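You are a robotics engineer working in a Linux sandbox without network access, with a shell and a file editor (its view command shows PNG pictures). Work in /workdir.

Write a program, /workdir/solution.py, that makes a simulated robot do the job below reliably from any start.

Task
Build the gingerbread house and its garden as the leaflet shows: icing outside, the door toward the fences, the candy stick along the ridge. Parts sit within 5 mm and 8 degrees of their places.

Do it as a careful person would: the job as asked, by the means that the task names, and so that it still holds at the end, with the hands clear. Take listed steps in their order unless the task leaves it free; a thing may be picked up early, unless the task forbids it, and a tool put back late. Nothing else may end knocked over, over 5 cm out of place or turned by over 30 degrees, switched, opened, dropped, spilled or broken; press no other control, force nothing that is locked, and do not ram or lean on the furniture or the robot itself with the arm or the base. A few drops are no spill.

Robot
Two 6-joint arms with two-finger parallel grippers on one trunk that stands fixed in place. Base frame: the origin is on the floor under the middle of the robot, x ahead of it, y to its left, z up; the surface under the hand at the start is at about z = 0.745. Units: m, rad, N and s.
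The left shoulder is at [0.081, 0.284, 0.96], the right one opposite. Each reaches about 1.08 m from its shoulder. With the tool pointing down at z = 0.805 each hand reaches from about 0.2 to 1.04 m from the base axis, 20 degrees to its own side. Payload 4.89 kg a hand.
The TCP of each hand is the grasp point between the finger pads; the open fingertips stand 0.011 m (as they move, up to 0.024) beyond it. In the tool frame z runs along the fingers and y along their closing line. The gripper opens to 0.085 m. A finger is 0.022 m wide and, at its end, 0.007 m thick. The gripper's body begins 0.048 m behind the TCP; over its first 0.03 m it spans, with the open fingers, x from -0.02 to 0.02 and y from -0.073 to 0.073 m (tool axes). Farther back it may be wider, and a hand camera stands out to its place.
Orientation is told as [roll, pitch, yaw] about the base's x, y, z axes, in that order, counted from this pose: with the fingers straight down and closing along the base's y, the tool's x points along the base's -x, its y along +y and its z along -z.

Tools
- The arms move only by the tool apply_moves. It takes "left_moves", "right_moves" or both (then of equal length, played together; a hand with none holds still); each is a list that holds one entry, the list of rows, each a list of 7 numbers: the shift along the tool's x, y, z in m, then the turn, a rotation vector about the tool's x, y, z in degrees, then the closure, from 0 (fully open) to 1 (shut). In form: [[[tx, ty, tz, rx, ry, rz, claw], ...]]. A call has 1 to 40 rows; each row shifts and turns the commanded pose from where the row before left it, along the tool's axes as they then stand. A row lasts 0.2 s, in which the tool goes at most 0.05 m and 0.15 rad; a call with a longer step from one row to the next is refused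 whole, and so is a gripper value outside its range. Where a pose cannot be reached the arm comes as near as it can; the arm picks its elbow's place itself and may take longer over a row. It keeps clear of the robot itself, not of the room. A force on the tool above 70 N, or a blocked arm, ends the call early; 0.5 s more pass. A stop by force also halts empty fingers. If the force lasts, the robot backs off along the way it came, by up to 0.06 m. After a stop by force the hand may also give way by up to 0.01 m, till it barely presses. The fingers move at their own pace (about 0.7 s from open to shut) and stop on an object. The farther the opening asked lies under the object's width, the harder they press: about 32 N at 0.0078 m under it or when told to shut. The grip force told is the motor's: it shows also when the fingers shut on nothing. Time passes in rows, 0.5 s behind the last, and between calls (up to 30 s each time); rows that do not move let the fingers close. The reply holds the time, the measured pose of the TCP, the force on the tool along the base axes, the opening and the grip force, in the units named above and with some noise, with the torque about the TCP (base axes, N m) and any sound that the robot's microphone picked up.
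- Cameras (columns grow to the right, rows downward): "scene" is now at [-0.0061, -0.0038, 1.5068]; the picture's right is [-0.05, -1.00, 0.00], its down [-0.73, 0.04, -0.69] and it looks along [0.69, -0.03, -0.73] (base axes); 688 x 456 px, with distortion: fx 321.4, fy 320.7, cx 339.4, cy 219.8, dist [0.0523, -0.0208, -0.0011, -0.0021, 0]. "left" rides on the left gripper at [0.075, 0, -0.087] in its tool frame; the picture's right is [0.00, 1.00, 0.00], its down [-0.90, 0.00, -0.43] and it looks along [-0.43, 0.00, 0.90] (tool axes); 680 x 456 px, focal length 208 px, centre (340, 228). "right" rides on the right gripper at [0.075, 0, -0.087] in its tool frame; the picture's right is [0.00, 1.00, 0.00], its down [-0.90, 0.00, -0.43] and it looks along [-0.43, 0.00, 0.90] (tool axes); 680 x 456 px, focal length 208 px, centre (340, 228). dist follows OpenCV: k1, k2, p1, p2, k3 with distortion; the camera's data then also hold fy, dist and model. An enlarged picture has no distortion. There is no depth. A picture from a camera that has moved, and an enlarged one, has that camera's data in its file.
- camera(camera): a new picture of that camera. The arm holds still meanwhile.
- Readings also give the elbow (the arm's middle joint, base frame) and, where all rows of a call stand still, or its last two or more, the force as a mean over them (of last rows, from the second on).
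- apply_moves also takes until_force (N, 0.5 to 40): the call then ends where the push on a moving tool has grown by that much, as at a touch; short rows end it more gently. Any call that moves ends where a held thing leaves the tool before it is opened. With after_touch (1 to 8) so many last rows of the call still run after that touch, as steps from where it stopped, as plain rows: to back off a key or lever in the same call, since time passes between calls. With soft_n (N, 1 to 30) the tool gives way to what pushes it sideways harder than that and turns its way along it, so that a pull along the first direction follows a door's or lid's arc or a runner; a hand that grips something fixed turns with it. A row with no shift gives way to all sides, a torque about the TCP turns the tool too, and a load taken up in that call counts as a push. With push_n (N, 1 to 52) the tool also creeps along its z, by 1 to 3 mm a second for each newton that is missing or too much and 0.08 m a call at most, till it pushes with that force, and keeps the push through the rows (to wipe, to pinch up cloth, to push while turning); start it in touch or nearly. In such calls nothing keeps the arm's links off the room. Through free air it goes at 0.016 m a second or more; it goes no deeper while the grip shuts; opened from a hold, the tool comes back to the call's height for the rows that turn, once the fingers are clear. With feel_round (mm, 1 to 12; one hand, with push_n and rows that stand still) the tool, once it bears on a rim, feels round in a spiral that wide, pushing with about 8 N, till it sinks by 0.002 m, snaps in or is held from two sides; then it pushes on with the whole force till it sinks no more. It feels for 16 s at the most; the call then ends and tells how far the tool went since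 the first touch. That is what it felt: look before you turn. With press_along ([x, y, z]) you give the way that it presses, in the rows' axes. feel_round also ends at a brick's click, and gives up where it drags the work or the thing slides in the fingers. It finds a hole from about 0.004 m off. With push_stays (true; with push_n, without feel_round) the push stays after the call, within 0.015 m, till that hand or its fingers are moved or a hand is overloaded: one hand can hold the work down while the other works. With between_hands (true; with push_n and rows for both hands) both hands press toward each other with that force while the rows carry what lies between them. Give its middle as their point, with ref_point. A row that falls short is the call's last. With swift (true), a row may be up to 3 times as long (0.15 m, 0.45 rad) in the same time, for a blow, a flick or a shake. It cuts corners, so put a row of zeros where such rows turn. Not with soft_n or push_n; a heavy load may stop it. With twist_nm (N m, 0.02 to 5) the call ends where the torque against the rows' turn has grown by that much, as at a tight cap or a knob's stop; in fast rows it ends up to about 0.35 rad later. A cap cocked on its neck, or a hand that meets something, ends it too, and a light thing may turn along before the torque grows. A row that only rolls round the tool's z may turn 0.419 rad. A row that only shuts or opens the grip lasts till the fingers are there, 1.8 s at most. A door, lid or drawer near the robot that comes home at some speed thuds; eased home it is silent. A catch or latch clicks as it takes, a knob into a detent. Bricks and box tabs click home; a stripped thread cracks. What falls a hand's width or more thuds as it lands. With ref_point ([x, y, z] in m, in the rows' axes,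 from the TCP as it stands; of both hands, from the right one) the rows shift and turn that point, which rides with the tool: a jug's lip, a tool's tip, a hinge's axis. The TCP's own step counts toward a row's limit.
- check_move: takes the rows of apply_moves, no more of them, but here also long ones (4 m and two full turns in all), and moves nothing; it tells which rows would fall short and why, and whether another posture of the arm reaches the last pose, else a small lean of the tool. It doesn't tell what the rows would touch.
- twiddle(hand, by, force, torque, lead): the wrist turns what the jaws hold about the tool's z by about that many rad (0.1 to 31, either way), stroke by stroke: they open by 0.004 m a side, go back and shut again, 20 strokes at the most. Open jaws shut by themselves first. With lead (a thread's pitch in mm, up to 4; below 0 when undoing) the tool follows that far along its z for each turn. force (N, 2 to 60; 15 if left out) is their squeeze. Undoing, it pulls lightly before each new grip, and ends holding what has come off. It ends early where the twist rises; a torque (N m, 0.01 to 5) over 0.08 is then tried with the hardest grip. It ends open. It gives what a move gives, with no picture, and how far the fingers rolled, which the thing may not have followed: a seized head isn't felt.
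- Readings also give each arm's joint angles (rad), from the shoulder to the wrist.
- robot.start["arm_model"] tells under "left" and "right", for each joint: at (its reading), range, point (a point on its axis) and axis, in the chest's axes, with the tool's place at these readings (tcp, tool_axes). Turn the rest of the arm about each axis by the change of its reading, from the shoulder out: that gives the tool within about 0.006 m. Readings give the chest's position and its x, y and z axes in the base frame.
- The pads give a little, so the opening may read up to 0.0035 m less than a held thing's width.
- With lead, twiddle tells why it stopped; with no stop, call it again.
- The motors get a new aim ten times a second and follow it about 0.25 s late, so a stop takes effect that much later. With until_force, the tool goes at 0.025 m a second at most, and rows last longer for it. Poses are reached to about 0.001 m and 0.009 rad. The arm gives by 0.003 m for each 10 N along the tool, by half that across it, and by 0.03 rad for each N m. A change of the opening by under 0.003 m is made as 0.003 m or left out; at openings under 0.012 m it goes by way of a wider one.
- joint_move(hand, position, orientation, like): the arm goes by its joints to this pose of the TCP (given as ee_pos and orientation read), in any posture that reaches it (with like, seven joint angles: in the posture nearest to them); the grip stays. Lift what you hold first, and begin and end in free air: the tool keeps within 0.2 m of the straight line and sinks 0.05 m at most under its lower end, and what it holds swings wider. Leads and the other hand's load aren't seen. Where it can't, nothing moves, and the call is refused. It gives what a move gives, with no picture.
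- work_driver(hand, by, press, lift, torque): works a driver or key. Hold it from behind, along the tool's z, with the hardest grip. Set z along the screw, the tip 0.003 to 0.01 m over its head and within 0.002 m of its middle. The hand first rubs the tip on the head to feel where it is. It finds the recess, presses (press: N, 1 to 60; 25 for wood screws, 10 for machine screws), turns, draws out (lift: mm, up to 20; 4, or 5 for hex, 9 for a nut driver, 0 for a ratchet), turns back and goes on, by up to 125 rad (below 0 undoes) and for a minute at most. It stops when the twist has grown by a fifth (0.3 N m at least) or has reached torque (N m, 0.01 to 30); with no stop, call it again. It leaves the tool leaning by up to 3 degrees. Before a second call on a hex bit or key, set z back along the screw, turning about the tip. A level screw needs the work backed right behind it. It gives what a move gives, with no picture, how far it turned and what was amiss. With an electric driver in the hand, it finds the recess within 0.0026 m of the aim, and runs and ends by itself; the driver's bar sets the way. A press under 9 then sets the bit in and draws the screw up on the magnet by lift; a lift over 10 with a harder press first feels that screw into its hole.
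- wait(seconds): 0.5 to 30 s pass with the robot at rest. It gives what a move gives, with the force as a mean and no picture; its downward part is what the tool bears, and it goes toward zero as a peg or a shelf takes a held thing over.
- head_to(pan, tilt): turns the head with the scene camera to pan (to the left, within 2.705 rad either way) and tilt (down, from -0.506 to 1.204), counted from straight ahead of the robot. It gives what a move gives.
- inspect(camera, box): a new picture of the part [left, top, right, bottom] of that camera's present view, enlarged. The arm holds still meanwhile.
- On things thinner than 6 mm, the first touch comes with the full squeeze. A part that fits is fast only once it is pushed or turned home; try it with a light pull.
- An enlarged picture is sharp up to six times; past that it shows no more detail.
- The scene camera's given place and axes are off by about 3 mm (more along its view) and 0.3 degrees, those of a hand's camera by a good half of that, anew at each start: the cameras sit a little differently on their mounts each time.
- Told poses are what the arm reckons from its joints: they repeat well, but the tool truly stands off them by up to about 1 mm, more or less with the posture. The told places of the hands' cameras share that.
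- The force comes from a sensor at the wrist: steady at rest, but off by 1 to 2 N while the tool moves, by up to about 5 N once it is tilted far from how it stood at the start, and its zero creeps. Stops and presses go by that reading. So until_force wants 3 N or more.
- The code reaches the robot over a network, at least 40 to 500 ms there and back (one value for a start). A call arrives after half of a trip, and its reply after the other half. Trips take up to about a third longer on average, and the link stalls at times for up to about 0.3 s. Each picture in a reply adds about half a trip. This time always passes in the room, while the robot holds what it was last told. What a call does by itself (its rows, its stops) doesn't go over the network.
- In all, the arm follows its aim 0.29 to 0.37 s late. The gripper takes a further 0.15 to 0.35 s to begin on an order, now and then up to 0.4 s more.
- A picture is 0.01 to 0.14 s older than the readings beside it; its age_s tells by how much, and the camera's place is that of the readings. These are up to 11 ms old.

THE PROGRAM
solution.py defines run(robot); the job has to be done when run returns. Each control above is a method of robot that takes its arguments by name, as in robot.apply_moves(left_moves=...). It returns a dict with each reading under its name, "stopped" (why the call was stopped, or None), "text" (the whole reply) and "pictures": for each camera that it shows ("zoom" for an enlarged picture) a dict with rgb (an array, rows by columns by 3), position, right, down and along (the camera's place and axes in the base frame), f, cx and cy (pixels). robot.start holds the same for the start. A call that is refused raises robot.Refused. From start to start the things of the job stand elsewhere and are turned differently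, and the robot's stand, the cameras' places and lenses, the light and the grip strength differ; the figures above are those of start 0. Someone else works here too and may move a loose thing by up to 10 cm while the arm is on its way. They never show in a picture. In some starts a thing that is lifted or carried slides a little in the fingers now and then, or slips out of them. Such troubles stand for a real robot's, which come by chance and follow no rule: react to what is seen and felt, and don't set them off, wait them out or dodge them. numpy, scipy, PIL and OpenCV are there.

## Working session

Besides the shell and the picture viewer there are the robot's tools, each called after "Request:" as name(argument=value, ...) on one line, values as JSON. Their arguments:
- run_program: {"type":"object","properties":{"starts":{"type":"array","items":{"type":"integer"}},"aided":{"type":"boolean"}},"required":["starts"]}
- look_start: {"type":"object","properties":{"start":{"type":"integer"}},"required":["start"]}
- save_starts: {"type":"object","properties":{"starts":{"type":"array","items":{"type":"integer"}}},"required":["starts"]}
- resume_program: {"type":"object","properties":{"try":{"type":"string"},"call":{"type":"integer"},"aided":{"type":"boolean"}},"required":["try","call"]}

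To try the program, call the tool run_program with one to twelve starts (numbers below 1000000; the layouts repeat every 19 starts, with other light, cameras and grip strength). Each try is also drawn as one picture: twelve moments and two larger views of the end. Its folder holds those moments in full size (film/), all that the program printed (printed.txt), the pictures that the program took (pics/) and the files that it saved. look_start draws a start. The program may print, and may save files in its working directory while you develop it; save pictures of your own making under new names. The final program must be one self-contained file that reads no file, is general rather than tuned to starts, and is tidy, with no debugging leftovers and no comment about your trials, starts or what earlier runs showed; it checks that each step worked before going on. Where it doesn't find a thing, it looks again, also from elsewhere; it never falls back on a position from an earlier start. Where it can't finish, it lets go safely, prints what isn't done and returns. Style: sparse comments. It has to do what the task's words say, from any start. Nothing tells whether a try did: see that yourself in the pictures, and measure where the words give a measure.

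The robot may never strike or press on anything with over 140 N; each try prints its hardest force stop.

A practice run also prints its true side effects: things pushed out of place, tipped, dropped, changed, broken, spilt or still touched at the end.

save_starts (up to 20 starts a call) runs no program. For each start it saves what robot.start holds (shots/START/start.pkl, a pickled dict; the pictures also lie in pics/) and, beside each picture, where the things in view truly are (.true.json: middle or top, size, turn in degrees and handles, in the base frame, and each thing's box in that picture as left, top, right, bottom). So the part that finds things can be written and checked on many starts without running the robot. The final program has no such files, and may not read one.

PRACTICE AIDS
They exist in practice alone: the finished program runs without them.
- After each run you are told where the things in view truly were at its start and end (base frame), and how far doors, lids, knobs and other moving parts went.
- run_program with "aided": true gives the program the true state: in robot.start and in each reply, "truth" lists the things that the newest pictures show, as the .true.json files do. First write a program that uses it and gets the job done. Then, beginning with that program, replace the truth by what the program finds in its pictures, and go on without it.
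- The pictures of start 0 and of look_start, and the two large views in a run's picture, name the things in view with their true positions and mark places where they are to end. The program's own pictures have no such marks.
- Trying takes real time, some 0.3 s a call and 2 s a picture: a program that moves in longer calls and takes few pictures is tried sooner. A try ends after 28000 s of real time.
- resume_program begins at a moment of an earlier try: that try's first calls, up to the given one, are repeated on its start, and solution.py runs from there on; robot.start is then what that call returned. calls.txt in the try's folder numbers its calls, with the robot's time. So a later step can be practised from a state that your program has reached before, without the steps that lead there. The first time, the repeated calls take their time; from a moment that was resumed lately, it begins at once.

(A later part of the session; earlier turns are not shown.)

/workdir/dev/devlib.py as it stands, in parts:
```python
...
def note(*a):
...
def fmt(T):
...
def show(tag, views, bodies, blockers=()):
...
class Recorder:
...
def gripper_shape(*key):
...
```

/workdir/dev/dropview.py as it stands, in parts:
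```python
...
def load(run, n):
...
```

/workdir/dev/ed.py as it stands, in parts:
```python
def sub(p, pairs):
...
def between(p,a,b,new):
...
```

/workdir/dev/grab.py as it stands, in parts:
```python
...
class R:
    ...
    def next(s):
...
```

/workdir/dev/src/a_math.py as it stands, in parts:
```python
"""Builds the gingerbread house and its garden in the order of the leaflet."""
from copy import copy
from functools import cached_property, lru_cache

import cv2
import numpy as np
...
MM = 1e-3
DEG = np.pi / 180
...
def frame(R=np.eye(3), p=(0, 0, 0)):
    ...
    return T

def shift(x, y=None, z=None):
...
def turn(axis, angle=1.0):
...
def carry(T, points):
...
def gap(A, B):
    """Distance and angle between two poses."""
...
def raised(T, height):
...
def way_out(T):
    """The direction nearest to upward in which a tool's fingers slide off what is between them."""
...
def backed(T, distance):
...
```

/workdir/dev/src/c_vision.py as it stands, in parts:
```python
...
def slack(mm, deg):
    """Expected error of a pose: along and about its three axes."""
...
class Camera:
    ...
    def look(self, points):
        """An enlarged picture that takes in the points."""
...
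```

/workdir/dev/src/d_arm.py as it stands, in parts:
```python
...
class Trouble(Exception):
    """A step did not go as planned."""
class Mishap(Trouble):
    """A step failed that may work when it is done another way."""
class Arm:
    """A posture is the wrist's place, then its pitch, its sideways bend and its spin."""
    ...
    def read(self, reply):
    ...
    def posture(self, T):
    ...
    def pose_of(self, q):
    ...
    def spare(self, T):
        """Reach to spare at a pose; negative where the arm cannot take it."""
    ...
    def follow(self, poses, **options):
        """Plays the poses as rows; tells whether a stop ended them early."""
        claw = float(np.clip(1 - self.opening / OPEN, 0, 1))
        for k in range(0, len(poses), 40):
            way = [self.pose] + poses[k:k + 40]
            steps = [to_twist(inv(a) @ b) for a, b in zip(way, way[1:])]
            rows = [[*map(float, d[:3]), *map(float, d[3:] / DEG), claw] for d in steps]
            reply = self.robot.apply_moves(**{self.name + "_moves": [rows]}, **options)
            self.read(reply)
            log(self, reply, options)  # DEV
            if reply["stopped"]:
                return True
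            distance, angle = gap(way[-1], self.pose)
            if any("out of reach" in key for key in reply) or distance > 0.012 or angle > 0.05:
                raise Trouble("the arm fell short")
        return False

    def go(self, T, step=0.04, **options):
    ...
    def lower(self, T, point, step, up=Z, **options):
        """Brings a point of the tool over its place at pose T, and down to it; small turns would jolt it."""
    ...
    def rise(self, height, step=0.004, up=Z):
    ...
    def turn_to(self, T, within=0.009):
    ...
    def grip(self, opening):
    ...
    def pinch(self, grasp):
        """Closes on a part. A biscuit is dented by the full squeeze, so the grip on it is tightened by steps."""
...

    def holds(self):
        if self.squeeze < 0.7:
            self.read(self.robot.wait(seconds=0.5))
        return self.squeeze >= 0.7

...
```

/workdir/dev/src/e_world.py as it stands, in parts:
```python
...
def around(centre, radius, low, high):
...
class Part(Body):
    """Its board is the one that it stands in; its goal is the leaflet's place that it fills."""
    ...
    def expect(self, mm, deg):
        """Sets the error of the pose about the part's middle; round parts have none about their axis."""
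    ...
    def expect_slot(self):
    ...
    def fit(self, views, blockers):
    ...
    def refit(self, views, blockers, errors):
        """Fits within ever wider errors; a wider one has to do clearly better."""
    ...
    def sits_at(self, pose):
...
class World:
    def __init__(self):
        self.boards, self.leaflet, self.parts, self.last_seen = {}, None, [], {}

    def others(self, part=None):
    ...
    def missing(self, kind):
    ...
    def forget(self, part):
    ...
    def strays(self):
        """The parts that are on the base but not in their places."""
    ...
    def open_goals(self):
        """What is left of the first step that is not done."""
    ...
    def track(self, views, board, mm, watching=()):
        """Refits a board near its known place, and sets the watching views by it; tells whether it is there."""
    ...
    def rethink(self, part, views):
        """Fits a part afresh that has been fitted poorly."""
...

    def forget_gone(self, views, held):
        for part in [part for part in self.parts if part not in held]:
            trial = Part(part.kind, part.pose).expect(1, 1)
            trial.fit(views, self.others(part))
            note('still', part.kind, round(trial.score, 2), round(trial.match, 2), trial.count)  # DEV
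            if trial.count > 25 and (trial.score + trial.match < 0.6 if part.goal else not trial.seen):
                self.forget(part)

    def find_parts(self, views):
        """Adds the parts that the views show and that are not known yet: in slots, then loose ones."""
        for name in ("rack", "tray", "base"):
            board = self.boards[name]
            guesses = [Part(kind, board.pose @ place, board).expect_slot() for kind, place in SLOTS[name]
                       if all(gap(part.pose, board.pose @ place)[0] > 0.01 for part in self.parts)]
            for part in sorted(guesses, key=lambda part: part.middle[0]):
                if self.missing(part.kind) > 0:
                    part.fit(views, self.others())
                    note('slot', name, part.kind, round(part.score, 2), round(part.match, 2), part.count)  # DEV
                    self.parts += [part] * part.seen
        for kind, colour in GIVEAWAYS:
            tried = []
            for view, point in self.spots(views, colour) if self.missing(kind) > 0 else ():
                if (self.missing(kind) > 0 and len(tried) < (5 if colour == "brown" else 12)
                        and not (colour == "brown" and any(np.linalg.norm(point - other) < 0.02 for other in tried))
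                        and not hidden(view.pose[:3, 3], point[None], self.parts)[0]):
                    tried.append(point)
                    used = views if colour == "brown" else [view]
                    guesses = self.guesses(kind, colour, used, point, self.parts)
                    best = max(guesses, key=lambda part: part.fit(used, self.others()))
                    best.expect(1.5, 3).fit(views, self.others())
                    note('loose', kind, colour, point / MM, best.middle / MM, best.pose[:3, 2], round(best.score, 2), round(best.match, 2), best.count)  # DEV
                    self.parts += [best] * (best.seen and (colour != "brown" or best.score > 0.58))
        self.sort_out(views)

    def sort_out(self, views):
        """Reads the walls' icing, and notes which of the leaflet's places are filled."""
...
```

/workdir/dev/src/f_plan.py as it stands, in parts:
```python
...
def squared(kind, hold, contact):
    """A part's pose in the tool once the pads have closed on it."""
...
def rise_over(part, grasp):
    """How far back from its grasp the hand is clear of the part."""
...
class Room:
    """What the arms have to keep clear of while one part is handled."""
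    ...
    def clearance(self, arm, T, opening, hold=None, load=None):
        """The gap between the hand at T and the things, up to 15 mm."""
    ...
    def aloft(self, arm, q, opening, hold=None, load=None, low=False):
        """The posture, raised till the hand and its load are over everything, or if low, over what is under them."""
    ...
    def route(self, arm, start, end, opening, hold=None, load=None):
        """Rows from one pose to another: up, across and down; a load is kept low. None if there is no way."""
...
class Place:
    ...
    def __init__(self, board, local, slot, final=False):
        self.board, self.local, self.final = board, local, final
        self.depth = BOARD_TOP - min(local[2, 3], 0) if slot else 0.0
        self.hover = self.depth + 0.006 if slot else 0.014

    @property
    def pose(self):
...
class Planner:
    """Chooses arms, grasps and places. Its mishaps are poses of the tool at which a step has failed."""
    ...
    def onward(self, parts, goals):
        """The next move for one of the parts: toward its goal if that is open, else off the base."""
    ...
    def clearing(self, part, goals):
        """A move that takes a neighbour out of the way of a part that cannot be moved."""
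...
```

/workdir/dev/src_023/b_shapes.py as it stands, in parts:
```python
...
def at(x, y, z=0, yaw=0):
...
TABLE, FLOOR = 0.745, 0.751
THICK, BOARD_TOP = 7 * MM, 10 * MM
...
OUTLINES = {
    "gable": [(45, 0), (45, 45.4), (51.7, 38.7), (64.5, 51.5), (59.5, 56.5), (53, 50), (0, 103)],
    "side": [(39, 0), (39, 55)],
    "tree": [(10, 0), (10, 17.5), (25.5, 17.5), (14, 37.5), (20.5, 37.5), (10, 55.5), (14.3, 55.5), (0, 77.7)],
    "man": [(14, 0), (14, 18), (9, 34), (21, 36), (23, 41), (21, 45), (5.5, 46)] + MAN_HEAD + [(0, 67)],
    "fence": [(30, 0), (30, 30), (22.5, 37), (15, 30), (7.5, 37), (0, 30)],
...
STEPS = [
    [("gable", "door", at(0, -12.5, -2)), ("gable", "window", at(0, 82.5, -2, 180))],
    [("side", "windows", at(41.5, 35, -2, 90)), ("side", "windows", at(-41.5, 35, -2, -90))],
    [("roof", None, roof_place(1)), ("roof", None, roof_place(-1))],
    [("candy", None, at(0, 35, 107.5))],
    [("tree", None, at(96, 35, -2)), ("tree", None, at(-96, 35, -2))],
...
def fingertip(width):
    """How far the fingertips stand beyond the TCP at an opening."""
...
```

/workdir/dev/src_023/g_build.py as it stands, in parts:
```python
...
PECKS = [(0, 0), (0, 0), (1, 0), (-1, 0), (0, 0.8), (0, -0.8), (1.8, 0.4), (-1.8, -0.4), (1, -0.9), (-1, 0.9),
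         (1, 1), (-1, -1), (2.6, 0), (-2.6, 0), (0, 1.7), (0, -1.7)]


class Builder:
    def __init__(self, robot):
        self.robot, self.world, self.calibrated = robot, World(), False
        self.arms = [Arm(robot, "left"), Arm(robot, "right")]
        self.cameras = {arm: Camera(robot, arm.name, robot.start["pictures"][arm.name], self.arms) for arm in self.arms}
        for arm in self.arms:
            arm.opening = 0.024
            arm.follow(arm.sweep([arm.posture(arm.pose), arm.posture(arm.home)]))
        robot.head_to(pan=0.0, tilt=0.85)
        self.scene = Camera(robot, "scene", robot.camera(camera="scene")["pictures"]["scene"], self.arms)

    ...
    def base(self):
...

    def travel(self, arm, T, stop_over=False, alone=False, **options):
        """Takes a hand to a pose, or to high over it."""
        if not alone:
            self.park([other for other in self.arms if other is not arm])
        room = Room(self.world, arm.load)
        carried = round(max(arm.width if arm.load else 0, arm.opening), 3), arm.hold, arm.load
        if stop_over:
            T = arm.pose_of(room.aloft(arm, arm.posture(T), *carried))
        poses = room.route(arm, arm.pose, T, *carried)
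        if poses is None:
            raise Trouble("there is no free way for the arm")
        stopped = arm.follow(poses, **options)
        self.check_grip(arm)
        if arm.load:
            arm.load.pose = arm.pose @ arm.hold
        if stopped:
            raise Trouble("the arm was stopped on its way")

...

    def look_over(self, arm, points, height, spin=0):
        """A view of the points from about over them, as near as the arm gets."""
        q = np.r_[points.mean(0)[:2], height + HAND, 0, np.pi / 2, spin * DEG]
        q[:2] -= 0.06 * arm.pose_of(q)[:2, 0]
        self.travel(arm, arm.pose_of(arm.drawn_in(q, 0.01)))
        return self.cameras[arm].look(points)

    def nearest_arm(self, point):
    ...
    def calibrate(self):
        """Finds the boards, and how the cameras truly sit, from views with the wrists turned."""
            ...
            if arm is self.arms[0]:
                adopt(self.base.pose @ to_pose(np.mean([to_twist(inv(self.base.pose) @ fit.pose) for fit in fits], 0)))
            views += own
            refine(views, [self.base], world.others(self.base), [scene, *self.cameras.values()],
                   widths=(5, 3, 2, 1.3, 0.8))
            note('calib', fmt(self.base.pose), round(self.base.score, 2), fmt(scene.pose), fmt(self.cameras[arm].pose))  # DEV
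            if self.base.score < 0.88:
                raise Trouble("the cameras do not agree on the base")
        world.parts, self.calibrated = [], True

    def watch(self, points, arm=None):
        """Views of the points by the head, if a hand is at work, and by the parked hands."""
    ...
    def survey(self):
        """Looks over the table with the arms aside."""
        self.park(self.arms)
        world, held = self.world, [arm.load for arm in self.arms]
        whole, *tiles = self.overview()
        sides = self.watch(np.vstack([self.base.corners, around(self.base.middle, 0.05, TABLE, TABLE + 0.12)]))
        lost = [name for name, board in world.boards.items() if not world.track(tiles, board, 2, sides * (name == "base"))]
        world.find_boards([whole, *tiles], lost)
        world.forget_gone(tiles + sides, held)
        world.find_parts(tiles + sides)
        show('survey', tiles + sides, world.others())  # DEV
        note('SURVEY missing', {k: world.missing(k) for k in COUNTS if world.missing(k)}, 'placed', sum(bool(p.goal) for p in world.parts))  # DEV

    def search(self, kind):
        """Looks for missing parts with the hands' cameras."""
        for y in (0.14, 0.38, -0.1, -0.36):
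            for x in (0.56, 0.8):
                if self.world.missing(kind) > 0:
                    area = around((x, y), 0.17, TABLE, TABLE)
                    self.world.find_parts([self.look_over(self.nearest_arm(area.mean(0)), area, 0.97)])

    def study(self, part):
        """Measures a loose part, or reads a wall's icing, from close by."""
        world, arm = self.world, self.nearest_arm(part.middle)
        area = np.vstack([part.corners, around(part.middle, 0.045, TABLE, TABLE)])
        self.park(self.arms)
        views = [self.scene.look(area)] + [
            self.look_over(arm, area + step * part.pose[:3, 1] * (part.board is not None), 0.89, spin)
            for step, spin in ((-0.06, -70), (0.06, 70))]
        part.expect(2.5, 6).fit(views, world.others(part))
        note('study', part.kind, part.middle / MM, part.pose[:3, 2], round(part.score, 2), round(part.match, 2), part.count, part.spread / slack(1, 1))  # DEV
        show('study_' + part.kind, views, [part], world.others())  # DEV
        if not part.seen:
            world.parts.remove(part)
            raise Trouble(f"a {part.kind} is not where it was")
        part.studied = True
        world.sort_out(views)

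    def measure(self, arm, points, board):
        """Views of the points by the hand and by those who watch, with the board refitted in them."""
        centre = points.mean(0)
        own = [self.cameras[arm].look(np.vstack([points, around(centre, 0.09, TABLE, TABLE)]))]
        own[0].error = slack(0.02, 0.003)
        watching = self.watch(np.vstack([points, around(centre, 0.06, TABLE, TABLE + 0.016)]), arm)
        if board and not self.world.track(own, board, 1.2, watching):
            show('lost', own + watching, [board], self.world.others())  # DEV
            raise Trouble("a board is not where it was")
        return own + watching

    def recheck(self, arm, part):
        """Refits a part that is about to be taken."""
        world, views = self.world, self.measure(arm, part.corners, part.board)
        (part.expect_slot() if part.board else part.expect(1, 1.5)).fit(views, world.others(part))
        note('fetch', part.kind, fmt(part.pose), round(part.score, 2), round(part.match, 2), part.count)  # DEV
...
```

```bash
cd /workdir; cat > /tmp/e1.py <<'EOF'
exec(open('/workdir/dev/ed.py').read())
sub('d_arm.py', [('raise Trouble("the arm fell short")', 'raise Mishap("the arm fell short")')])
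sub('e_world.py', [
('self.boards, self.leaflet, self.parts, self.last_seen = {}, None, [], {}',
 'self.boards, self.leaflet, self.parts, self.last_seen, self.dismissed = {}, None, [], {}, []'),
('''                        and not (colour == "brown" and any(np.linalg.norm(point - other) < 0.02 for other in tried))
''', '''                        and all(np.linalg.norm(point - other) > 0.02 for other in tried * (colour == "brown"))
'''),
('''                    self.parts += [best] * (best.seen and (colour != "brown" or best.score > 0.58))
''', '''                    known = any(other.kind == kind and other.sits_at(best.pose) for other in self.dismissed)
                    self.parts += [best] * (best.seen and not known and (colour != "brown" or best.score > 0.58))
'''),
])
between('e_world.py', '    def forget_gone(', '    def find_parts(', '''    def review(self, views, held):
        """Forgets the parts that are gone, and notices what has shifted on top of the house."""
        self.dismissed = []
        for part in [part for part in self.parts if part not in held]:
            trial, on_top = Part(part.kind, part.pose), part.goal and part.kind in ("roof", "candy")
            errors = [trial.expect(*error).error for error in ((1, 1), (4, 5))[:2 if on_top else 1]]
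            trial.refit(views, self.others(part), errors)
            note('still', part.kind, round(trial.score, 2), round(trial.match, 2), trial.count)  # DEV
            part.studied &= not part.plain
            if trial.count > 25 and (trial.score + trial.match < 0.6 if part.goal else not trial.seen):
                self.forget(part)
            elif on_top and trial.seen and not trial.sits_at(part.pose):
                part.pose, part.board, part.studied = trial.pose, None, False

''')
sub('g_build.py', [
('self.robot, self.world, self.calibrated = robot, World(), False', 'self.robot, self.world, self.planner = robot, World(), None'),
('world.parts, self.calibrated = [], True', 'world.parts, self.planner = [], Planner(world, self.arms, scene.whole.pose[:3, 3])'),
('world.forget_gone(tiles + sides, held)', 'world.review(tiles + sides, held)'),
])
between('g_build.py', '    def travel(', '    def look_over(', '''    def travel(self, arm, T, stop=None, alone=False, **options):
        """Takes a hand to a pose, or stops over it: "low" over what is under it, or "high" over everything."""
        if not alone:
            self.park([other for other in self.arms if other is not arm])
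        room = Room(self.world, arm.load)
        carried = round(max(arm.width if arm.load else 0, arm.opening), 3), arm.hold, arm.load
        if stop:
            T = arm.pose_of(room.aloft(arm, arm.posture(T), *carried, stop == "low"))
        poses = room.route(arm, arm.pose, T, *carried)
        if poses is None:
            raise Mishap("there is no free way for the arm")
        stopped = arm.follow(poses, **options)
        self.check_grip(arm)
        if stopped:
            raise Mishap("the arm was stopped on its way")

    def check_grip(self, arm, trouble=Trouble):
        if arm.load:
            part, arm.load.pose = arm.load, arm.pose @ arm.hold
            if not arm.holds():
                self.world.forget(part)
                arm.release()
                raise trouble(f"a {part.kind} slipped out of the fingers")

    def park(self, arms):
        for arm in arms:
            if arm.load:
                self.travel(arm, frame(arm.pose[:3, :3], (0.64, 0.42 * arm.side, 0.85)), "high", alone=True)
            elif gap(arm.pose, arm.home)[0] > 0.02:
                self.travel(arm, arm.home, alone=True)

''')
sub('d_arm.py', [('''    def holds(self):''', '''    def release(self):
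        self.load = self.hold = None
        self.grip(self.grasp.release)

    def holds(self):''')])
between('g_build.py', '    def search(', None, '''    def search(self, kind):
        """Measures the loose parts of a kind, and looks for missing ones with the hands' cameras."""
        world = self.world
        spots = [np.array([x, y, TABLE]) for y in (0.14, 0.38, -0.1, -0.36) for x in (0.56, 0.8)]
        spots += [carry(self.base.pose, np.array([x, y, 0])) for x in (-0.09, 0.09) for y in (-0.05, 0.12)]
        if kind in world.last_seen:
            last = world.last_seen[kind][:3, 3]
            spots = sorted([last, *spots], key=lambda spot: np.linalg.norm(spot - last))
        while True:
            for part in list(world.parts):
                if part.kind == kind and not part.goal and not part.studied and (part.plain or not part.board):
                    self.study(part)
            if world.missing(kind) <= 0 or not spots:
                return
            area = around(spots.pop(0), 0.17, TABLE, TABLE)
            world.find_parts([self.look_over(self.nearest_arm(area.mean(0)), area, 0.97)])

    def study(self, part):
        """Measures a loose part, or reads a wall's icing, from close by."""
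        world, arm, found = self.world, self.nearest_arm(part.middle), copy(part)
        area = np.vstack([part.corners, around(part.middle, 0.045, TABLE, TABLE)])
        self.park(self.arms)
        standing = part.kind in OUTLINES and abs(part.pose[2, 1]) < 0.5
        views = [self.scene.look(area)] + [self.look_over(arm, area + step * part.pose[:3, 1] * standing, 0.89, spin)
                                           for step, spin in ((-0.06, -70), (0.06, 70))]
        part.expect(2.5, 6).fit(views, world.others(part))
        if part.score < 0.7 and not part.board:
            world.rethink(part, views)
        note('study', part.kind, part.middle / MM, part.pose[:3, 2], round(part.score, 2), round(part.match, 2), part.count, part.spread / slack(1, 1))  # DEV
        show('study_' + part.kind, views, [part], world.others())  # DEV
        part.studied = True
        if not (part.seen and part.score > 0.55):
            world.parts.remove(part)
            world.dismissed.append(found)
        world.sort_out(views)

    def measure(self, arm, points, board):
        """Views of the points by the hand and by those who watch, with their board, or the nearest, refitted."""
        centre, world = points.mean(0), self.world
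        own = [self.cameras[arm].look(np.vstack([points, around(centre, 0.09, TABLE, TABLE)]))]
        own[0].error = slack(0.02, 0.003)
        watching = self.watch(np.vstack([points, around(centre, 0.06, TABLE, TABLE + 0.016)]), arm)
        near = board or min(world.boards.values(), key=lambda other: np.linalg.norm(other.middle - centre))
        if np.linalg.norm(near.middle - centre) < 0.22 and not world.track(own, near, 1.2, watching) and board:
            show('lost', own + watching, [board], world.others())  # DEV
            raise Trouble("a board is not where it was")
        return own + watching

    def recheck(self, arm, part):
        """Refits a part that is about to be taken."""
        world, views = self.world, self.measure(arm, part.corners, part.board)
        (part.expect_slot() if part.board else part.expect(1, 1.5)).fit(views, world.others(part))
        note('fetch', part.kind, fmt(part.pose), round(part.score, 2), round(part.match, 2), part.count)  # DEV
        show('fetch_' + part.kind, views, [part] + [part.board] * bool(part.board), world.others())  # DEV
        if not part.seen:
            world.forget(part)
            raise Trouble(f"a {part.kind} is not where it was")

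    def fetch(self, plan):
        arm, part, grasp = plan.arm, plan.part, plan.grasp
        arm.opening, rise = grasp.approach, rise_over(part, grasp)
        self.travel(arm, backed(part.pose @ grasp.tool, rise), "high")
        self.recheck(arm, part)
        self.travel(arm, backed(part.pose @ grasp.tool, rise), until_force=6)
        self.recheck(arm, part)
        T, tips = part.pose @ grasp.tool, fingertip(grasp.width) * Z
        if Room(self.world, part).clearance(arm, T, grasp.approach) < 0.3 * MM:
            raise Mishap("there is no room for the fingers")
        up = way_out(T)
        arm.turn_to(backed(T, rise), 0.015)
        stopped = (arm.lower(backed(T, 0.007), tips, 0.005, up, until_force=5)
                   or arm.lower(T, tips, 0.0015, up, until_force=4))
        blocked = stopped and (arm.pose - T)[:3, 3] @ up > (0.002 if grasp.firm else 0.0013)
        if not blocked:
            arm.pinch(grasp)
        if blocked or not (arm.holds() and abs(arm.width - grasp.width) < 0.0036):
            part.studied = False
            arm.grip(grasp.approach)
            arm.rise(rise, 0.008, up)
            raise Mishap("the fingers met something" if blocked else "the grip missed")
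        arm.load, arm.grasp, arm.hold = part, grasp, squared(part.kind, inv(arm.pose) @ part.pose, grasp.contact)
        part.board = part.goal = None
        note('hold', fmt(inv(arm.pose) @ part.pose @ grasp.tool))  # DEV
        stopped = arm.rise(0.016)
        self.check_grip(arm, Mishap)
        if stopped:
            raise Mishap("the part did not come up")

    def sight(self, arm, place, unhidden=False):
        """Measures the held part against the place's board; tells whether it sits in the hand as it did.

        A large slide is only believed where nothing hides the part.
        """
        part, world, contact = arm.load, self.world, carry(arm.hold, arm.grasp.contact)
        part.pose = arm.pose @ arm.hold
        views = self.measure(arm, np.vstack([part.corners, carry(place.pose, part.shape.corners)]), place.board)
        give = 0.3 if part.kind in OUTLINES and arm.grasp.firm else 1.5
        part.pivot = inv(arm.hold) @ shift(contact)
        errors = [slack((mm, 0.4, mm), (give, deg, give)) for mm, deg in ((0.7, 0.7), (2.5, 3), (6, 12))]
        if not part.refit(views, world.others(part), errors) and unhidden:
            swung = [copy(part) for _ in range(17)]
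            for k, trial in enumerate(swung, 1):
                trial.pose = arm.pose @ shift(contact) @ turn(Y, 20 * k * DEG) @ shift(-contact) @ arm.hold
                trial.error = errors[-1]
            best = max(swung, key=lambda trial: trial.fit(views, world.others(part)))
            if best.seen:
                vars(part).update(vars(best))
        hold = inv(arm.pose) @ part.pose
        slide = np.linalg.norm(carry(hold - arm.hold, part.shape.corners)[:, ::2], axis=1).max()
        note('sight', part.kind, fmt(inv(arm.hold) @ hold), round(part.score, 2), round(part.match, 2), 'SLID' * bool(slide > 0.0022), 'high' * unhidden)  # DEV
        show('sight_' + part.kind, views, [part, place.board], world.others(part))  # DEV
        if unhidden and not part.seen and part.match < 0.6:
            self.set_down(arm)
            raise Mishap("the part is not in the hand as it was")
        if part.seen and (unhidden or slide < 0.0022):
            arm.hold = hold
        return part.seen and slide < 0.0022

    def hover(self, arm, place, stop):
        """Brings the held part over a place, measuring it on the way and there; tells whether it sat still."""
        self.travel(arm, raised(place.pose @ inv(arm.hold), place.hover), stop)
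        if not self.sight(arm, place, stop == "high") and stop == "low":
            return False
        self.travel(arm, raised(place.pose @ inv(arm.hold), place.hover), until_force=6)
        return self.sight(arm, place)

    def seat(self, arm, pose, drops):
        """The tool's pose that has the held part at a pose, or as little over it as the fingers need."""
        room = Room(self.world, arm.load)
        for drop in drops:
            T = raised(pose, drop) @ inv(arm.hold)
            if arm.spare(T) > -0.003 and room.clearance(arm, T, arm.grasp.release) > 0.2 * MM:
                return T
        raise Mishap("there is no room for the fingers")

    def insert(self, arm, place):
        """Sets the held part into its slot, trying beside it where it lands on the rim."""
        def height():
            return (arm.pose @ arm.hold)[2, 3] - place.pose[2, 3]

        drops = np.arange(0, place.depth - 0.004, 0.0015)
        for x, y in PECKS:
            self.seat(arm, place.pose, drops)
            T, foot = place.pose @ at(x, y) @ inv(arm.hold), carry(arm.hold, place.foot)
            arm.turn_to(raised(T, place.hover))
            stopped = arm.lower(raised(T, place.depth + 0.0025), foot, 0.004, until_force=4)
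            note('over', (x, y), fmt(inv(place.pose) @ arm.pose @ arm.hold))  # DEV
            free = arm.force[2]
            stopped = stopped or arm.lower(raised(T, place.depth - 0.004), foot, 0.0013, until_force=3)
            self.check_grip(arm)
            steady = not (stopped or arm.force[2] > free + 0.7) or self.sight(arm, place)
            if steady and height() < place.depth - 0.0022:
                depth = arm.pose[2, 3] - self.seat(arm, place.pose, drops)[2, 3]
                arm.lower(raised(arm.pose, -depth - 0.0005), foot, 0.0016, until_force=5)
                note('down', fmt(inv(place.pose) @ arm.pose @ arm.hold))  # DEV
                return
            arm.rise(place.hover - height())
            if not steady:
                self.hover(arm, place, "high")
        raise Mishap("the part did not go into its slot")

    def lay(self, arm, place):
        T, middle = self.seat(arm, place.pose, np.arange(0, 0.005, 0.001)), carry(arm.hold, arm.load.shape.middle)
        arm.turn_to(raised(T, place.hover))
        if not arm.lower(raised(T, 0.007), middle, 0.004, until_force=4):
            arm.lower(raised(T, 0.002 if arm.load.kind == "candy" else -0.001), middle, 0.0013, until_force=3)
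        note('laid', fmt(inv(place.pose) @ arm.pose @ arm.hold))  # DEV
        self.check_grip(arm)
        if arm.pose[2, 3] > T[2, 3] + 0.004:
            raise Mishap("the part met something")

    def put(self, plan):
        arm, part, place, world = plan.arm, plan.part, plan.place, self.world
        if not self.hover(arm, place, "low"):
            self.hover(arm, place, "high")
        if place.depth:
            self.insert(arm, place)
        else:
            self.lay(arm, place)
        part.pose, part.studied = place.pose, False
        arm.release()
        arm.rise(rise_over(part, arm.grasp), 0.008, way_out(arm.pose))
        views = self.measure(arm, part.corners, place.board)
        seen = part.refit(views, world.others(part), [part.expect(*error).error for error in ((0.8, 1), (3, 5))])
        note('placed', part.kind, fmt(inv(place.pose) @ part.pose), round(part.score, 2), round(part.match, 2))  # DEV
        show('placed_' + part.kind, views, [part, place.board], world.others())  # DEV
        if not seen:
            world.forget(part)
            raise Mishap(f"a {part.kind} did not stay where it was put")
        world.sort_out(views)
        if part.sits_at(place.pose):
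            part.board, part.studied = place.board if place.depth or place.final else None, not part.plain

    def set_down(self, arm):
        """Lets go of a part, however it is held, at the most open spot of the trays."""
        part, world = arm.load, self.world
        spots = np.mgrid[-0.07:0.08:0.035, -0.07:0.08:0.035, 0.004:0.005].reshape(3, -1).T
        spots = np.vstack([carry(world.boards[name].pose, spots) for name in ("rack", "tray")])
        gaps = np.linalg.norm(spots[:, None] - Room(world, part).points[::20], axis=2).min(1, initial=0.1)
        for spot in spots[np.argsort(-gaps)]:
            hand = carry(arm.pose, gripper_shape(round(arm.width, 3)).corners)
            low = min(carry(arm.pose @ arm.hold, part.shape.corners)[:, 2].min(), hand[:, 2].min())
            T = shift(spot - np.r_[arm.pose[:2, 3], low]) @ arm.pose
            if min(arm.spare(T), arm.spare(raised(T, 0.1))) > 0.01:
                self.travel(arm, raised(T, 0.04), until_force=4)
                arm.go(T, 0.003, until_force=3)
                break
        part.pose = arm.pose @ arm.hold
        world.forget(part)
        arm.release()
        arm.rise(0.06, 0.008, way_out(arm.pose))

    def next_plan(self):
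        """The best move toward the step that is due. Parts that lie astray on the base come first."""
        world, planner = self.world, self.planner
        for arm in [arm for arm in self.arms if arm.load]:
            arm.load.pose, arm.grasp = arm.pose @ arm.hold, copy(arm.grasp)
            arm.grasp.tool = inv(arm.hold)
            plan = planner.onward([arm.load], world.open_goals())
            if plan:
                return plan
            self.set_down(arm)
        for kind in dict.fromkeys([*(part.kind for part in world.strays()), *world.last_seen,
                                   *(goal[0] for goal in world.open_goals())]):
            self.search(kind)
        goals = world.open_goals()
        due = [[part for part in world.parts if not part.goal and (part.kind, part.mark) == sort]
               for sort in dict.fromkeys(goal[:2] for goal in goals)]
        plans = chain((planner.onward(parts, goals) for parts in (world.strays(), *due)),
                      (planner.clearing(part, goals) for part in chain(*due)))
        return next(filter(None, plans), None)

    def carry_out(self, plan):
        note('PLAN', plan.part.kind, plan.arm.name, round(plan.cost, 1), fmt(plan.grasp.tool), plan.grasp.approach.round(3), plan.grasp.release.round(3), 'to', 'FINAL' if plan.place.final else 'rest', fmt(plan.place.local), 'lean', [round(np.arccos(min(1, -(T @ plan.grasp.tool)[2, 2])) / DEG) for T in (plan.part.pose, plan.place.pose)])  # DEV
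        for step, pose in [(self.fetch, plan.part.pose), (self.put, plan.place.pose)][bool(plan.arm.load):]:
            try:
                step(plan)
            except Mishap:
                self.planner.mishaps.append(pose @ plan.grasp.tool)
                raise

    def advance(self):
        """Looks over the table, then builds on; tells whether it had found everything in its place."""
        for arm in self.arms:
            self.check_grip(arm)
        if not self.planner:
            self.calibrate()
        self.survey()
        if not self.world.open_goals():
            return True
        for _ in range(24):
            plan = self.next_plan()
            if not self.world.open_goals():
                break
            if not plan:
                self.patience -= 2
                raise Trouble("no part was found that can be moved on")
            self.carry_out(plan)
            placed = sum(bool(part.goal) for part in self.world.parts)
            if placed > self.most:
                self.patience, self.most = PATIENCE, placed
        return False

    def build(self):
        while self.patience > 0:
            self.patience -= 1
            try:
                if self.advance():
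                    return
            except (Trouble, self.robot.Refused) as trouble:
                note('TROUBLE', trouble)  # DEV
                print(f"Looking again: {trouble}.")
        with suppress(Trouble, self.robot.Refused):
            for arm in [arm for arm in self.arms if arm.load]:
                self.set_down(arm)
            self.park(self.arms)
        filled = [part.goal for part in self.world.parts]
        left = [goal[0] for goal in chain(*STEPS) if not any(goal is other for other in filled)]
        print("Not done:", ", ".join(left) or "the last look at the whole")


def run(robot):
    robot = Recorder(robot)  # DEV
    Builder(robot).build()
''')
sub('g_build.py', [
('''         (1, 1), (-1, -1), (2.6, 0), (-2.6, 0), (0, 1.7), (0, -1.7)]
''', '''         (1, 1), (-1, -1), (2.6, 0), (-2.6, 0), (0, 1.7), (0, -1.7)]
PATIENCE = 9
'''),
('''        self.arms = [Arm(robot, "left"), Arm(robot, "right")]
''', '''        self.patience, self.most = PATIENCE, 0
        self.arms = [Arm(robot, "left"), Arm(robot, "right")]
'''),
])
sub('a_math.py', [('from copy import copy\n', 'from contextlib import suppress\nfrom copy import copy\n'), ('from functools import cached_property, lru_cache\n', 'from functools import cached_property, lru_cache\nfrom itertools import chain\n')])
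sub('f_plan.py', [('''        self.depth = BOARD_TOP - min(local[2, 3], 0) if slot else 0.0
        self.hover = self.depth + 0.006 if slot else 0.014
''', '''        self.depth = BOARD_TOP - min(local[2, 3], 0) if slot else 0.0
        self.hover = self.depth + 0.006 if slot else 0.014
        self.foot = carry(inv(local), local[:3, 3] * (1, 1, 0))
''')])
EOF
python3 /tmp/e1.py && sh dev/mk.sh && grep -n "stop_over" dev/src/*.py
```

```text
(no output)
```

Request:
run_program(starts=[6,9])

```text
start 6: the program ran to its end; ended at 1402 s after 656 calls; force stops 0; side effects: gb pop1 broken; picture: runs/024_start6/film.png
truly, at the start (base frame, m): slotted house base middle [0.753, -0.065, 0.753], turned -92.0 degrees; door gable middle [0.705, 0.316, 0.802], turned -87.0 degrees; window gable middle [0.77, 0.319, 0.802], turned -87.0 degrees; gingerbread side middle [0.64, 0.313, 0.778], turned -87.0 degrees; gingerbread side middle [0.575, 0.31, 0.778], turned -87.0 degrees; gingerbread tree middle [0.777, 0.184, 0.79], turned -87.0 degrees; gingerbread tree middle [0.712, 0.181, 0.79], turned -87.0 degrees; red lollipop middle [0.57, 0.183, 0.764], turned -126.0 degrees; red lollipop middle [0.687, 0.157, 0.762], turned -148.0 degrees; gingerbread man middle [0.647, 0.178, 0.784], turned -87.0 degrees; gingerbread fence middle [0.544, -0.301, 0.769], turned -86.0 degrees; gingerbread fence middle [0.551, -0.405, 0.769], turned -86.0 degrees; gingerbread roof middle [0.661, -0.289, 0.761], turned -87.0 degrees; gingerbread roof middle [0.685, -0.378, 0.761], turned -86.0 degrees; candy stick middle [0.69, -0.454, 0.765], turned -86.0 degrees; gable board middle [0.673, 0.264, 0.753], turned -87.0 degrees
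truly, at the end (base frame, m): slotted house base middle [0.753, -0.065, 0.753], turned -92.0 degrees; door gable middle [0.74, -0.064, 0.8], turned -92.0 degrees; window gable middle [0.835, -0.067, 0.8], turned 88.0 degrees; gingerbread side middle [0.79, -0.025, 0.776], turned 178.0 degrees; gingerbread side middle [0.787, -0.107, 0.776], turned -2.0 degrees; gingerbread tree middle [0.791, 0.029, 0.788], turned -91.0 degrees; gingerbread tree middle [0.786, -0.162, 0.788], turned -92.0 degrees; red lollipop middle [0.7, -0.169, 0.778], turned -124.0 degrees; red lollipop middle [0.577, 0.33, 0.772], turned -90.0 degrees; gingerbread man middle [0.702, -0.106, 0.782], turned 88.0 degrees; gingerbread fence middle [0.544, -0.3, 0.769], turned -86.0 degrees; gingerbread fence middle [0.551, -0.405, 0.769], turned -86.0 degrees; gingerbread roof middle [0.789, -0.032, 0.833], turned 88.0 degrees; gingerbread roof middle [0.789, -0.1, 0.833], turned 88.0 degrees; candy stick middle [0.788, -0.066, 0.858], turned -92.0 degrees; roof board middle [0.638, -0.354, 0.755], turned -86.0 degrees
Looking again: there is no free way for the arm.
Looking again: a board is not where it was.
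Looking again: the part is not in the hand as it was.
Looking again: no part was found that can be moved on.
Looking again: no part was found that can be moved on.
Looking again: no part was found that can be moved on.
Not done: lollipop, fence, fence

start 9: the program ran to its end; ended at 957 s after 568 calls; force stops 0; side effects: none; picture: runs/024_start9/film.png
truly, at the start (base frame, m): slotted house base middle [0.756, -0.078, 0.753], turned 179.0 degrees; door gable middle [0.735, 0.245, 0.802], turned -90.0 degrees; window gable middle [0.8, 0.245, 0.802], turned -90.0 degrees; gingerbread side middle [0.67, 0.245, 0.778], turned -90.0 degrees; gingerbread side middle [0.605, 0.245, 0.778], turned -90.0 degrees; gingerbread tree middle [0.8, 0.11, 0.79], turned -90.0 degrees; gingerbread tree middle [0.735, 0.11, 0.79], turned -90.0 degrees; red lollipop middle [0.621, 0.142, 0.763], turned 115.0 degrees; red lollipop middle [0.575, 0.077, 0.762], turned 158.0 degrees; gingerbread man middle [0.67, 0.11, 0.784], turned -90.0 degrees; gingerbread fence middle [0.622, -0.313, 0.769], turned -90.0 degrees; gingerbread fence middle [0.622, -0.418, 0.769], turned -90.0 degrees; gingerbread roof middle [0.757, -0.295, 0.761], turned -90.0 degrees; gingerbread roof middle [0.757, -0.4, 0.761], turned -90.0 degrees; candy stick middle [0.756, -0.476, 0.765], turned -90.0 degrees; gable board middle [0.7, 0.195, 0.753], turned -90.0 degrees
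truly, at the end (base frame, m): slotted house base middle [0.756, -0.078, 0.753], turned 179.0 degrees; door gable middle [0.756, -0.066, 0.8], turned 179.0 degrees; window gable middle [0.754, -0.161, 0.8], turned -1.0 degrees; gingerbread side middle [0.796, -0.115, 0.776], turned 89.0 degrees; gingerbread side middle [0.713, -0.112, 0.776], turned -91.0 degrees; gingerbread tree middle [0.85, -0.116, 0.788], turned 178.0 degrees; gingerbread tree middle [0.659, -0.111, 0.788], turned 179.0 degrees; red lollipop middle [0.652, -0.026, 0.778], turned 69.0 degrees; red lollipop middle [0.862, -0.031, 0.778], turned 45.0 degrees; gingerbread man middle [0.715, -0.028, 0.782], turned -1.0 degrees; gingerbread fence middle [0.696, 0.01, 0.767], turned 179.0 degrees; gingerbread fence middle [0.82, 0.007, 0.767], turned 179.0 degrees; gingerbread roof middle [0.789, -0.115, 0.833], turned 179.0 degrees; gingerbread roof middle [0.721, -0.114, 0.833], turned -1.0 degrees; candy stick middle [0.755, -0.114, 0.858], turned -1.0 degrees; roof board middle [0.712, -0.373, 0.755], turned -90.0 degrees
Looking again: there is no room for the fingers.
```

```bash
cd /workdir; grep -E "^(PLAN|TROUBLE|placed|over|study|SURVEY)|SLID" runs/024_start6/log.txt | cut -c1-170; echo; grep -n -B14 -A3 "no room" runs/024_start9/log.txt | cut -c1-200
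```

```text
SURVEY missing {} placed 0
PLAN gable left 0.0 [0. 0. 92.25 0. 180. 0. ] 0.024 0.016 to FINAL [0. -12.5 -2. 0. 0. 0. ] lean [0, 0]
over (0, 0) [-0.52 0.06 14.69 0.39 -0.31 0.01]
placed gable [-0.07 -0.31 -0.36 0.06 0.01 -0.08] 0.89 0.9
PLAN gable left 1.4 [3.69 0. 91.77 -0. -165. -0. ] 0.024 0.016 to FINAL [0. 82.5 -2. 0. 0. 180. ] lean [15, 15]
sight gable [2.99 -0.01 -0.07 0.08 -0.39 -0.36] 0.84 0.9 SLID 
sight gable [3.02 -0.31 0.1 -0.1 -0.28 -0.29] 0.81 0.9 SLID high
over (0, 0) [-0.13 -0.19 14.46 -0.12 -0.06 -0.06]
placed gable [-0.36 0. -0.58 -0.04 0. 0.05] 0.87 0.95
PLAN side left 0.0 [0. 0. 57.25 0. 180. 0. ] 0.024 0.016 to FINAL [-41.5 35. -2. 0. 0. -90. ] lean [0, 0]
over (0, 0) [0.38 -0.53 14.41 -0.01 0.28 -0.03]
placed side [-0.18 -0.02 0.34 -0.37 -0.2 -0.14] 0.79 0.97
PLAN side right 0.3 [0. 0. 57.25 0. 180. 0. ] 0.024 0.016 to FINAL [41.5 35. -2. 0. 0. 90. ] lean [0, 0]
over (0, 0) [-0.27 -0.09 13.86 -0.08 -0.45 -0.16]
placed side [-0.15 0.03 0.28 0.18 -0.09 -0.27] 0.72 0.94
study roof [660.58 -288.18 761.46] [-0. 0. 1.] 0.82 0.92 1124 [0.09 0.1 0.13 0.12 0.21 0.04]
study roof [683.9 -376.91 761.38] [-0. -0. 1.] 0.83 0.93 1091 [0.09 0.1 0.13 0.11 0.2 0.05]
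PLAN roof right 1.7 [0. 0. 32.97 127.28 -127.28 -0. ] 0.028 0.023 to FINAL [26.87 36.5 74.13 0. 45. 0. ] lean [0, 45]
placed roof [0.23 0.67 -0.2 0.2 0.2 -0.36] 0.71 0.87
PLAN roof left 3.4 [3.12 0. 34.99 -0. -165. -0. ] 0.028 0.023 to FINAL [-26.87 36.5 74.13 0. -45. -0. ] lean [15, 30]
sight roof [-3.03 0.48 3.12 -0.04 -0.15 0.2 ] 0.51 0.86 SLID 
sight roof [-3.11 0.81 3.09 0.15 -0.07 0.18] 0.49 0.85 SLID high
placed roof [-0.51 -1.36 -0.2 -0.2 0.13 -0.23] 0.57 0.89
PLAN candy right 0.6 [-0. 0. 21.3 127.28 127.28 0. ] 0.024 0.02 to FINAL [0. 35. 107.5 0. 0. 0. ] lean [0, 0]
placed candy [-0.15 0.22 -0.27 -0.53 0. -0.38] 0.84 0.8
PLAN tree right 0.0 [0. 0. 70.25 0. 180. 0. ] 0.024 0.016 to FINAL [96. 35. -2. 0. 0. 0.] lean [0, 0]
over (0, 0) [-0.11 -0.49 14.09 0.04 -0.01 -0.14]
placed tree [0.06 0.59 -0.62 0.12 0.17 0.29] 0.77 0.86
PLAN tree left 0.0 [0. 0. 70.25 0. 180. 0. ] 0.024 0.016 to FINAL [-96. 35. -2. 0. 0. 0.] lean [0, 0]
sight tree [-2.71 0.03 0.01 -0.09 -0.35 -0.07] 0.73 0.79 SLID 
sight tree [-2.76 0.1 -0.12 -0.03 0.9 0.02] 0.63 0.68 SLID 
over (0, 0) [-0.72 0.44 14.59 0.24 -0.04 -0.03]
sight tree [-3.62 0.12 0.12 -0.1 0.64 0.02] 0.65 0.69 SLID 
sight tree [-1.96 -0.01 -0.43 -0.04 -0.24 0.04] 0.68 0.68 SLID 
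over (0, 0) [0.37 -0.1 14.66 -0.14 -0.13 0.2 ]
sight tree [-2.71 -0.08 -0.66 -0.08 0.15 -0.01] 0.72 0.67 SLID 
over (1, 0) [0.76 -0.47 15.1 0.17 0.22 0.08]
placed tree [0.37 0.5 -0.68 0.11 -0.01 -0.1 ] 0.71 0.75
study lollipop [569.49 184.76 764.52] [-0.82 0.57 -0.12] 0.88 0.86 309 [0.46 0.11 0.12 0.18 0.92 0. ]
study lollipop [686.12 158.41 762.86] [-0.57 0.82 -0.04] 0.87 0.87 280 [0.54 0.12 0.12 0.18 1. 0. ]
PLAN man left 2.8 [0. 0. 69.25 0. 180. 0. ] 0.024 0.011 to FINAL [42. -50. -2. 0. 0. 180.] lean [0, 0]
sight man [2.65 0.26 0.45 -0.04 -0.77 -0.01] 0.66 0.95 SLID 
sight man [2.34 -0.18 0.46 -0.12 -0.55 -0.07] 0.67 0.92 SLID high
over (0, 0) [0.06 -0.32 14.08 0.21 -0.04 -0.19]
placed man [-0.07 -0.08 -0.3 0.16 -0.09 -0.12] 0.81 0.91
PLAN lollipop left 11.4 [-22.19 3.71 40.52 92.32 -7.67 144.91] 0.034 0.028 to rest [70. -112.25 15.31 -73.42 74.07 66.69] lean [20, 21]
TROUBLE there is no free way for the arm
SURVEY missing {} placed 10
PLAN lollipop left 8.2 [-22.31 4.33 40.79 95.16 -12.45 144.69] 0.034 0.028 to rest [70. -12.75 15.31 74.17 72.92 -65.66] lean [21, 20]
placed lollipop [-0.17 -0.04 -0.62 -0.06 -0.01 0.02] 0.83 0.81
PLAN lollipop right 5.7 [-18.05 0.31 53.57 1.06 125. -0.55] 0.034 0.03 to FINAL [-105. -50. -2. 0. 0. 30.] lean [41, 55]
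sight lollipop [-0.12 -0.73 1.82 -0.6 6.33 -0.13] 0.73 0.83 SLID 
TROUBLE a board is not where it was
SURVEY missing {} placed 10
PLAN lollipop right 4.0 [-18.66 0.38 52.41 2.02 124.36 0.86] 0.034 0.03 to FINAL [105. -50. -2. -0. -0. -135.] lean [56, 56]
sight lollipop [3.02 0.17 0.73 0.48 0.06 -0.08] 0.86 0.81 SLID 
sight lollipop [2.55 0.2 0.46 0.02 0.61 0.22] 0.87 0.82 SLID high
over (0, 0) [-0.41 -0.65 14.54 0.19 0.13 -0.19]
placed lollipop [0.29 0.21 0.25 0.11 -0.12 0. ] 0.88 0.85
PLAN lollipop left 13.1 [-22.96 0.14 -1.69 89.85 -0.27 155.63] 0.013 0.012 to rest [70. 50.72 23.18 81.09 80.6 -60.74] lean [28, 14]
TROUBLE the part is not in the hand as it was
SURVEY missing {} placed 11
study lollipop [576.69 333.51 772.72] [-1. -0.04 -0.02] 0.44 0.68 298 [0.56 0.16 0.16 0.29 1.36 0. ]
study lollipop [576.81 330.93 768.08] [-0.99 -0.05 -0.13] 0.32 0.72 303 [0.79 0.21 0.28 0.48 1.75 0. ]
study lollipop [576.24 332.2 760.55] [-1. -0.05 -0.04] 0.35 0.68 213 [0.79 0.25 0.25 0.44 1.77 0. ]
TROUBLE no part was found that can be moved on
SURVEY missing {} placed 11
study lollipop [576.92 333.41 772.2 ] [-1. -0.04 -0.01] 0.43 0.67 295 [0.6 0.17 0.16 0.3 1.38 0. ]
study lollipop [555.22 323.78 748.75] [0.16 0.58 0.8 ] 0.28 0.78 141 [0.85 0.21 0.21 0.35 1.79 0. ]
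TROUBLE no part was found that can be moved on
SURVEY missing {} placed 11
study lollipop [576.66 333.31 772.86] [-1. -0.04 -0.03] 0.48 0.68 300 [0.56 0.15 0.15 0.28 1.4 0. ]
study lollipop [576.04 332.46 760.88] [-1. -0.05 -0.06] 0.36 0.67 187 [0.85 0.27 0.24 0.43 1.88 0. ]
TROUBLE no part was found that can be moved on

515-down [-0.12 -0.33 0.51 -0.07 -0.08 -0.21]
516-    #399 665.1 l [637.2 -16.4 802.8] F [-2.33 -2.95 1.19] w 30.5 g 0.0   
517-    #400 667.1 l [638.8 -14.1 846.3] F [-2.8 -2.9 -0.1] w 30.5 g 0.1   
518-  board [-0.11 0.07 -0.22 0.01 -0.03 0.01] 0.92 576 [-0.1 -1.26 -0. 0. ] [-0.34 2.08 0.02 0.01]
519-     try [-0.02 -0.34 0.12 -0.42 0.06 -0. ] 0.92 0.81 97
520-     try [0.01 -0.55 0.11 -0.81 0.02 -0. ] 0.94 0.81 98
521-placed lollipop [-0.15 -0.33 0.29 -0.4 0.04 -0.01] 0.92 0.81
522-PLAN lollipop left 11.0 [-22.16 3.9 40.52 92.09 -8.04 144.56] 0.034 0.028 to rest [70. -110.72 23.18 -80.34 81.71 61.58] lean [19, 12]
523-    #404 686.3 l [571.9 92.9 916.7] F [0.4 0.7 0.1] w 34.3 g 0.1   
524-  board [0.71 -0.17 -0.64 0.06 0.08 0.03] 0.94 1726 [0.36 -0.45 0. 0.02] [-1.24 2.23 -0.06 -0.07]
525-fetch lollipop [564.16 49.92 764.81 -55.21 82.72 52.12] 0.88 0.8 159
526-    #408 694.0 l [572.5 92. 812. ] F [0.1 1. 0.4] w 34.3 g 0.1 {'until_force': 6}  
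527-  board [-0.18 0.09 0.07 0.03 -0.05 0.02] 0.95 884 [-0.31 -0.48 0. 0.01] [-1. 2.18 -0.02 -0.04]
528-fetch lollipop [564.55 50.11 763.09 -54.52 81.25 52.97] 0.84 0.8 119
529:TROUBLE there is no room for the fingers
530-    #412 702.2 l [488.6 439.8 1100.4] F [-2.4 -2.7 0.2] w 34.3 g 0.0   
531-  board [1.14 0.19 -0.04 -0.01 0.06 -0. ] 0.96 745 [0.21 -1. -0.01 -0.04] [-0.95 1.27 0.01 0.03]
532-  board [-0.54 -1.18 0.56 -0.03 0.02 -0.01] 1.0 1370
```

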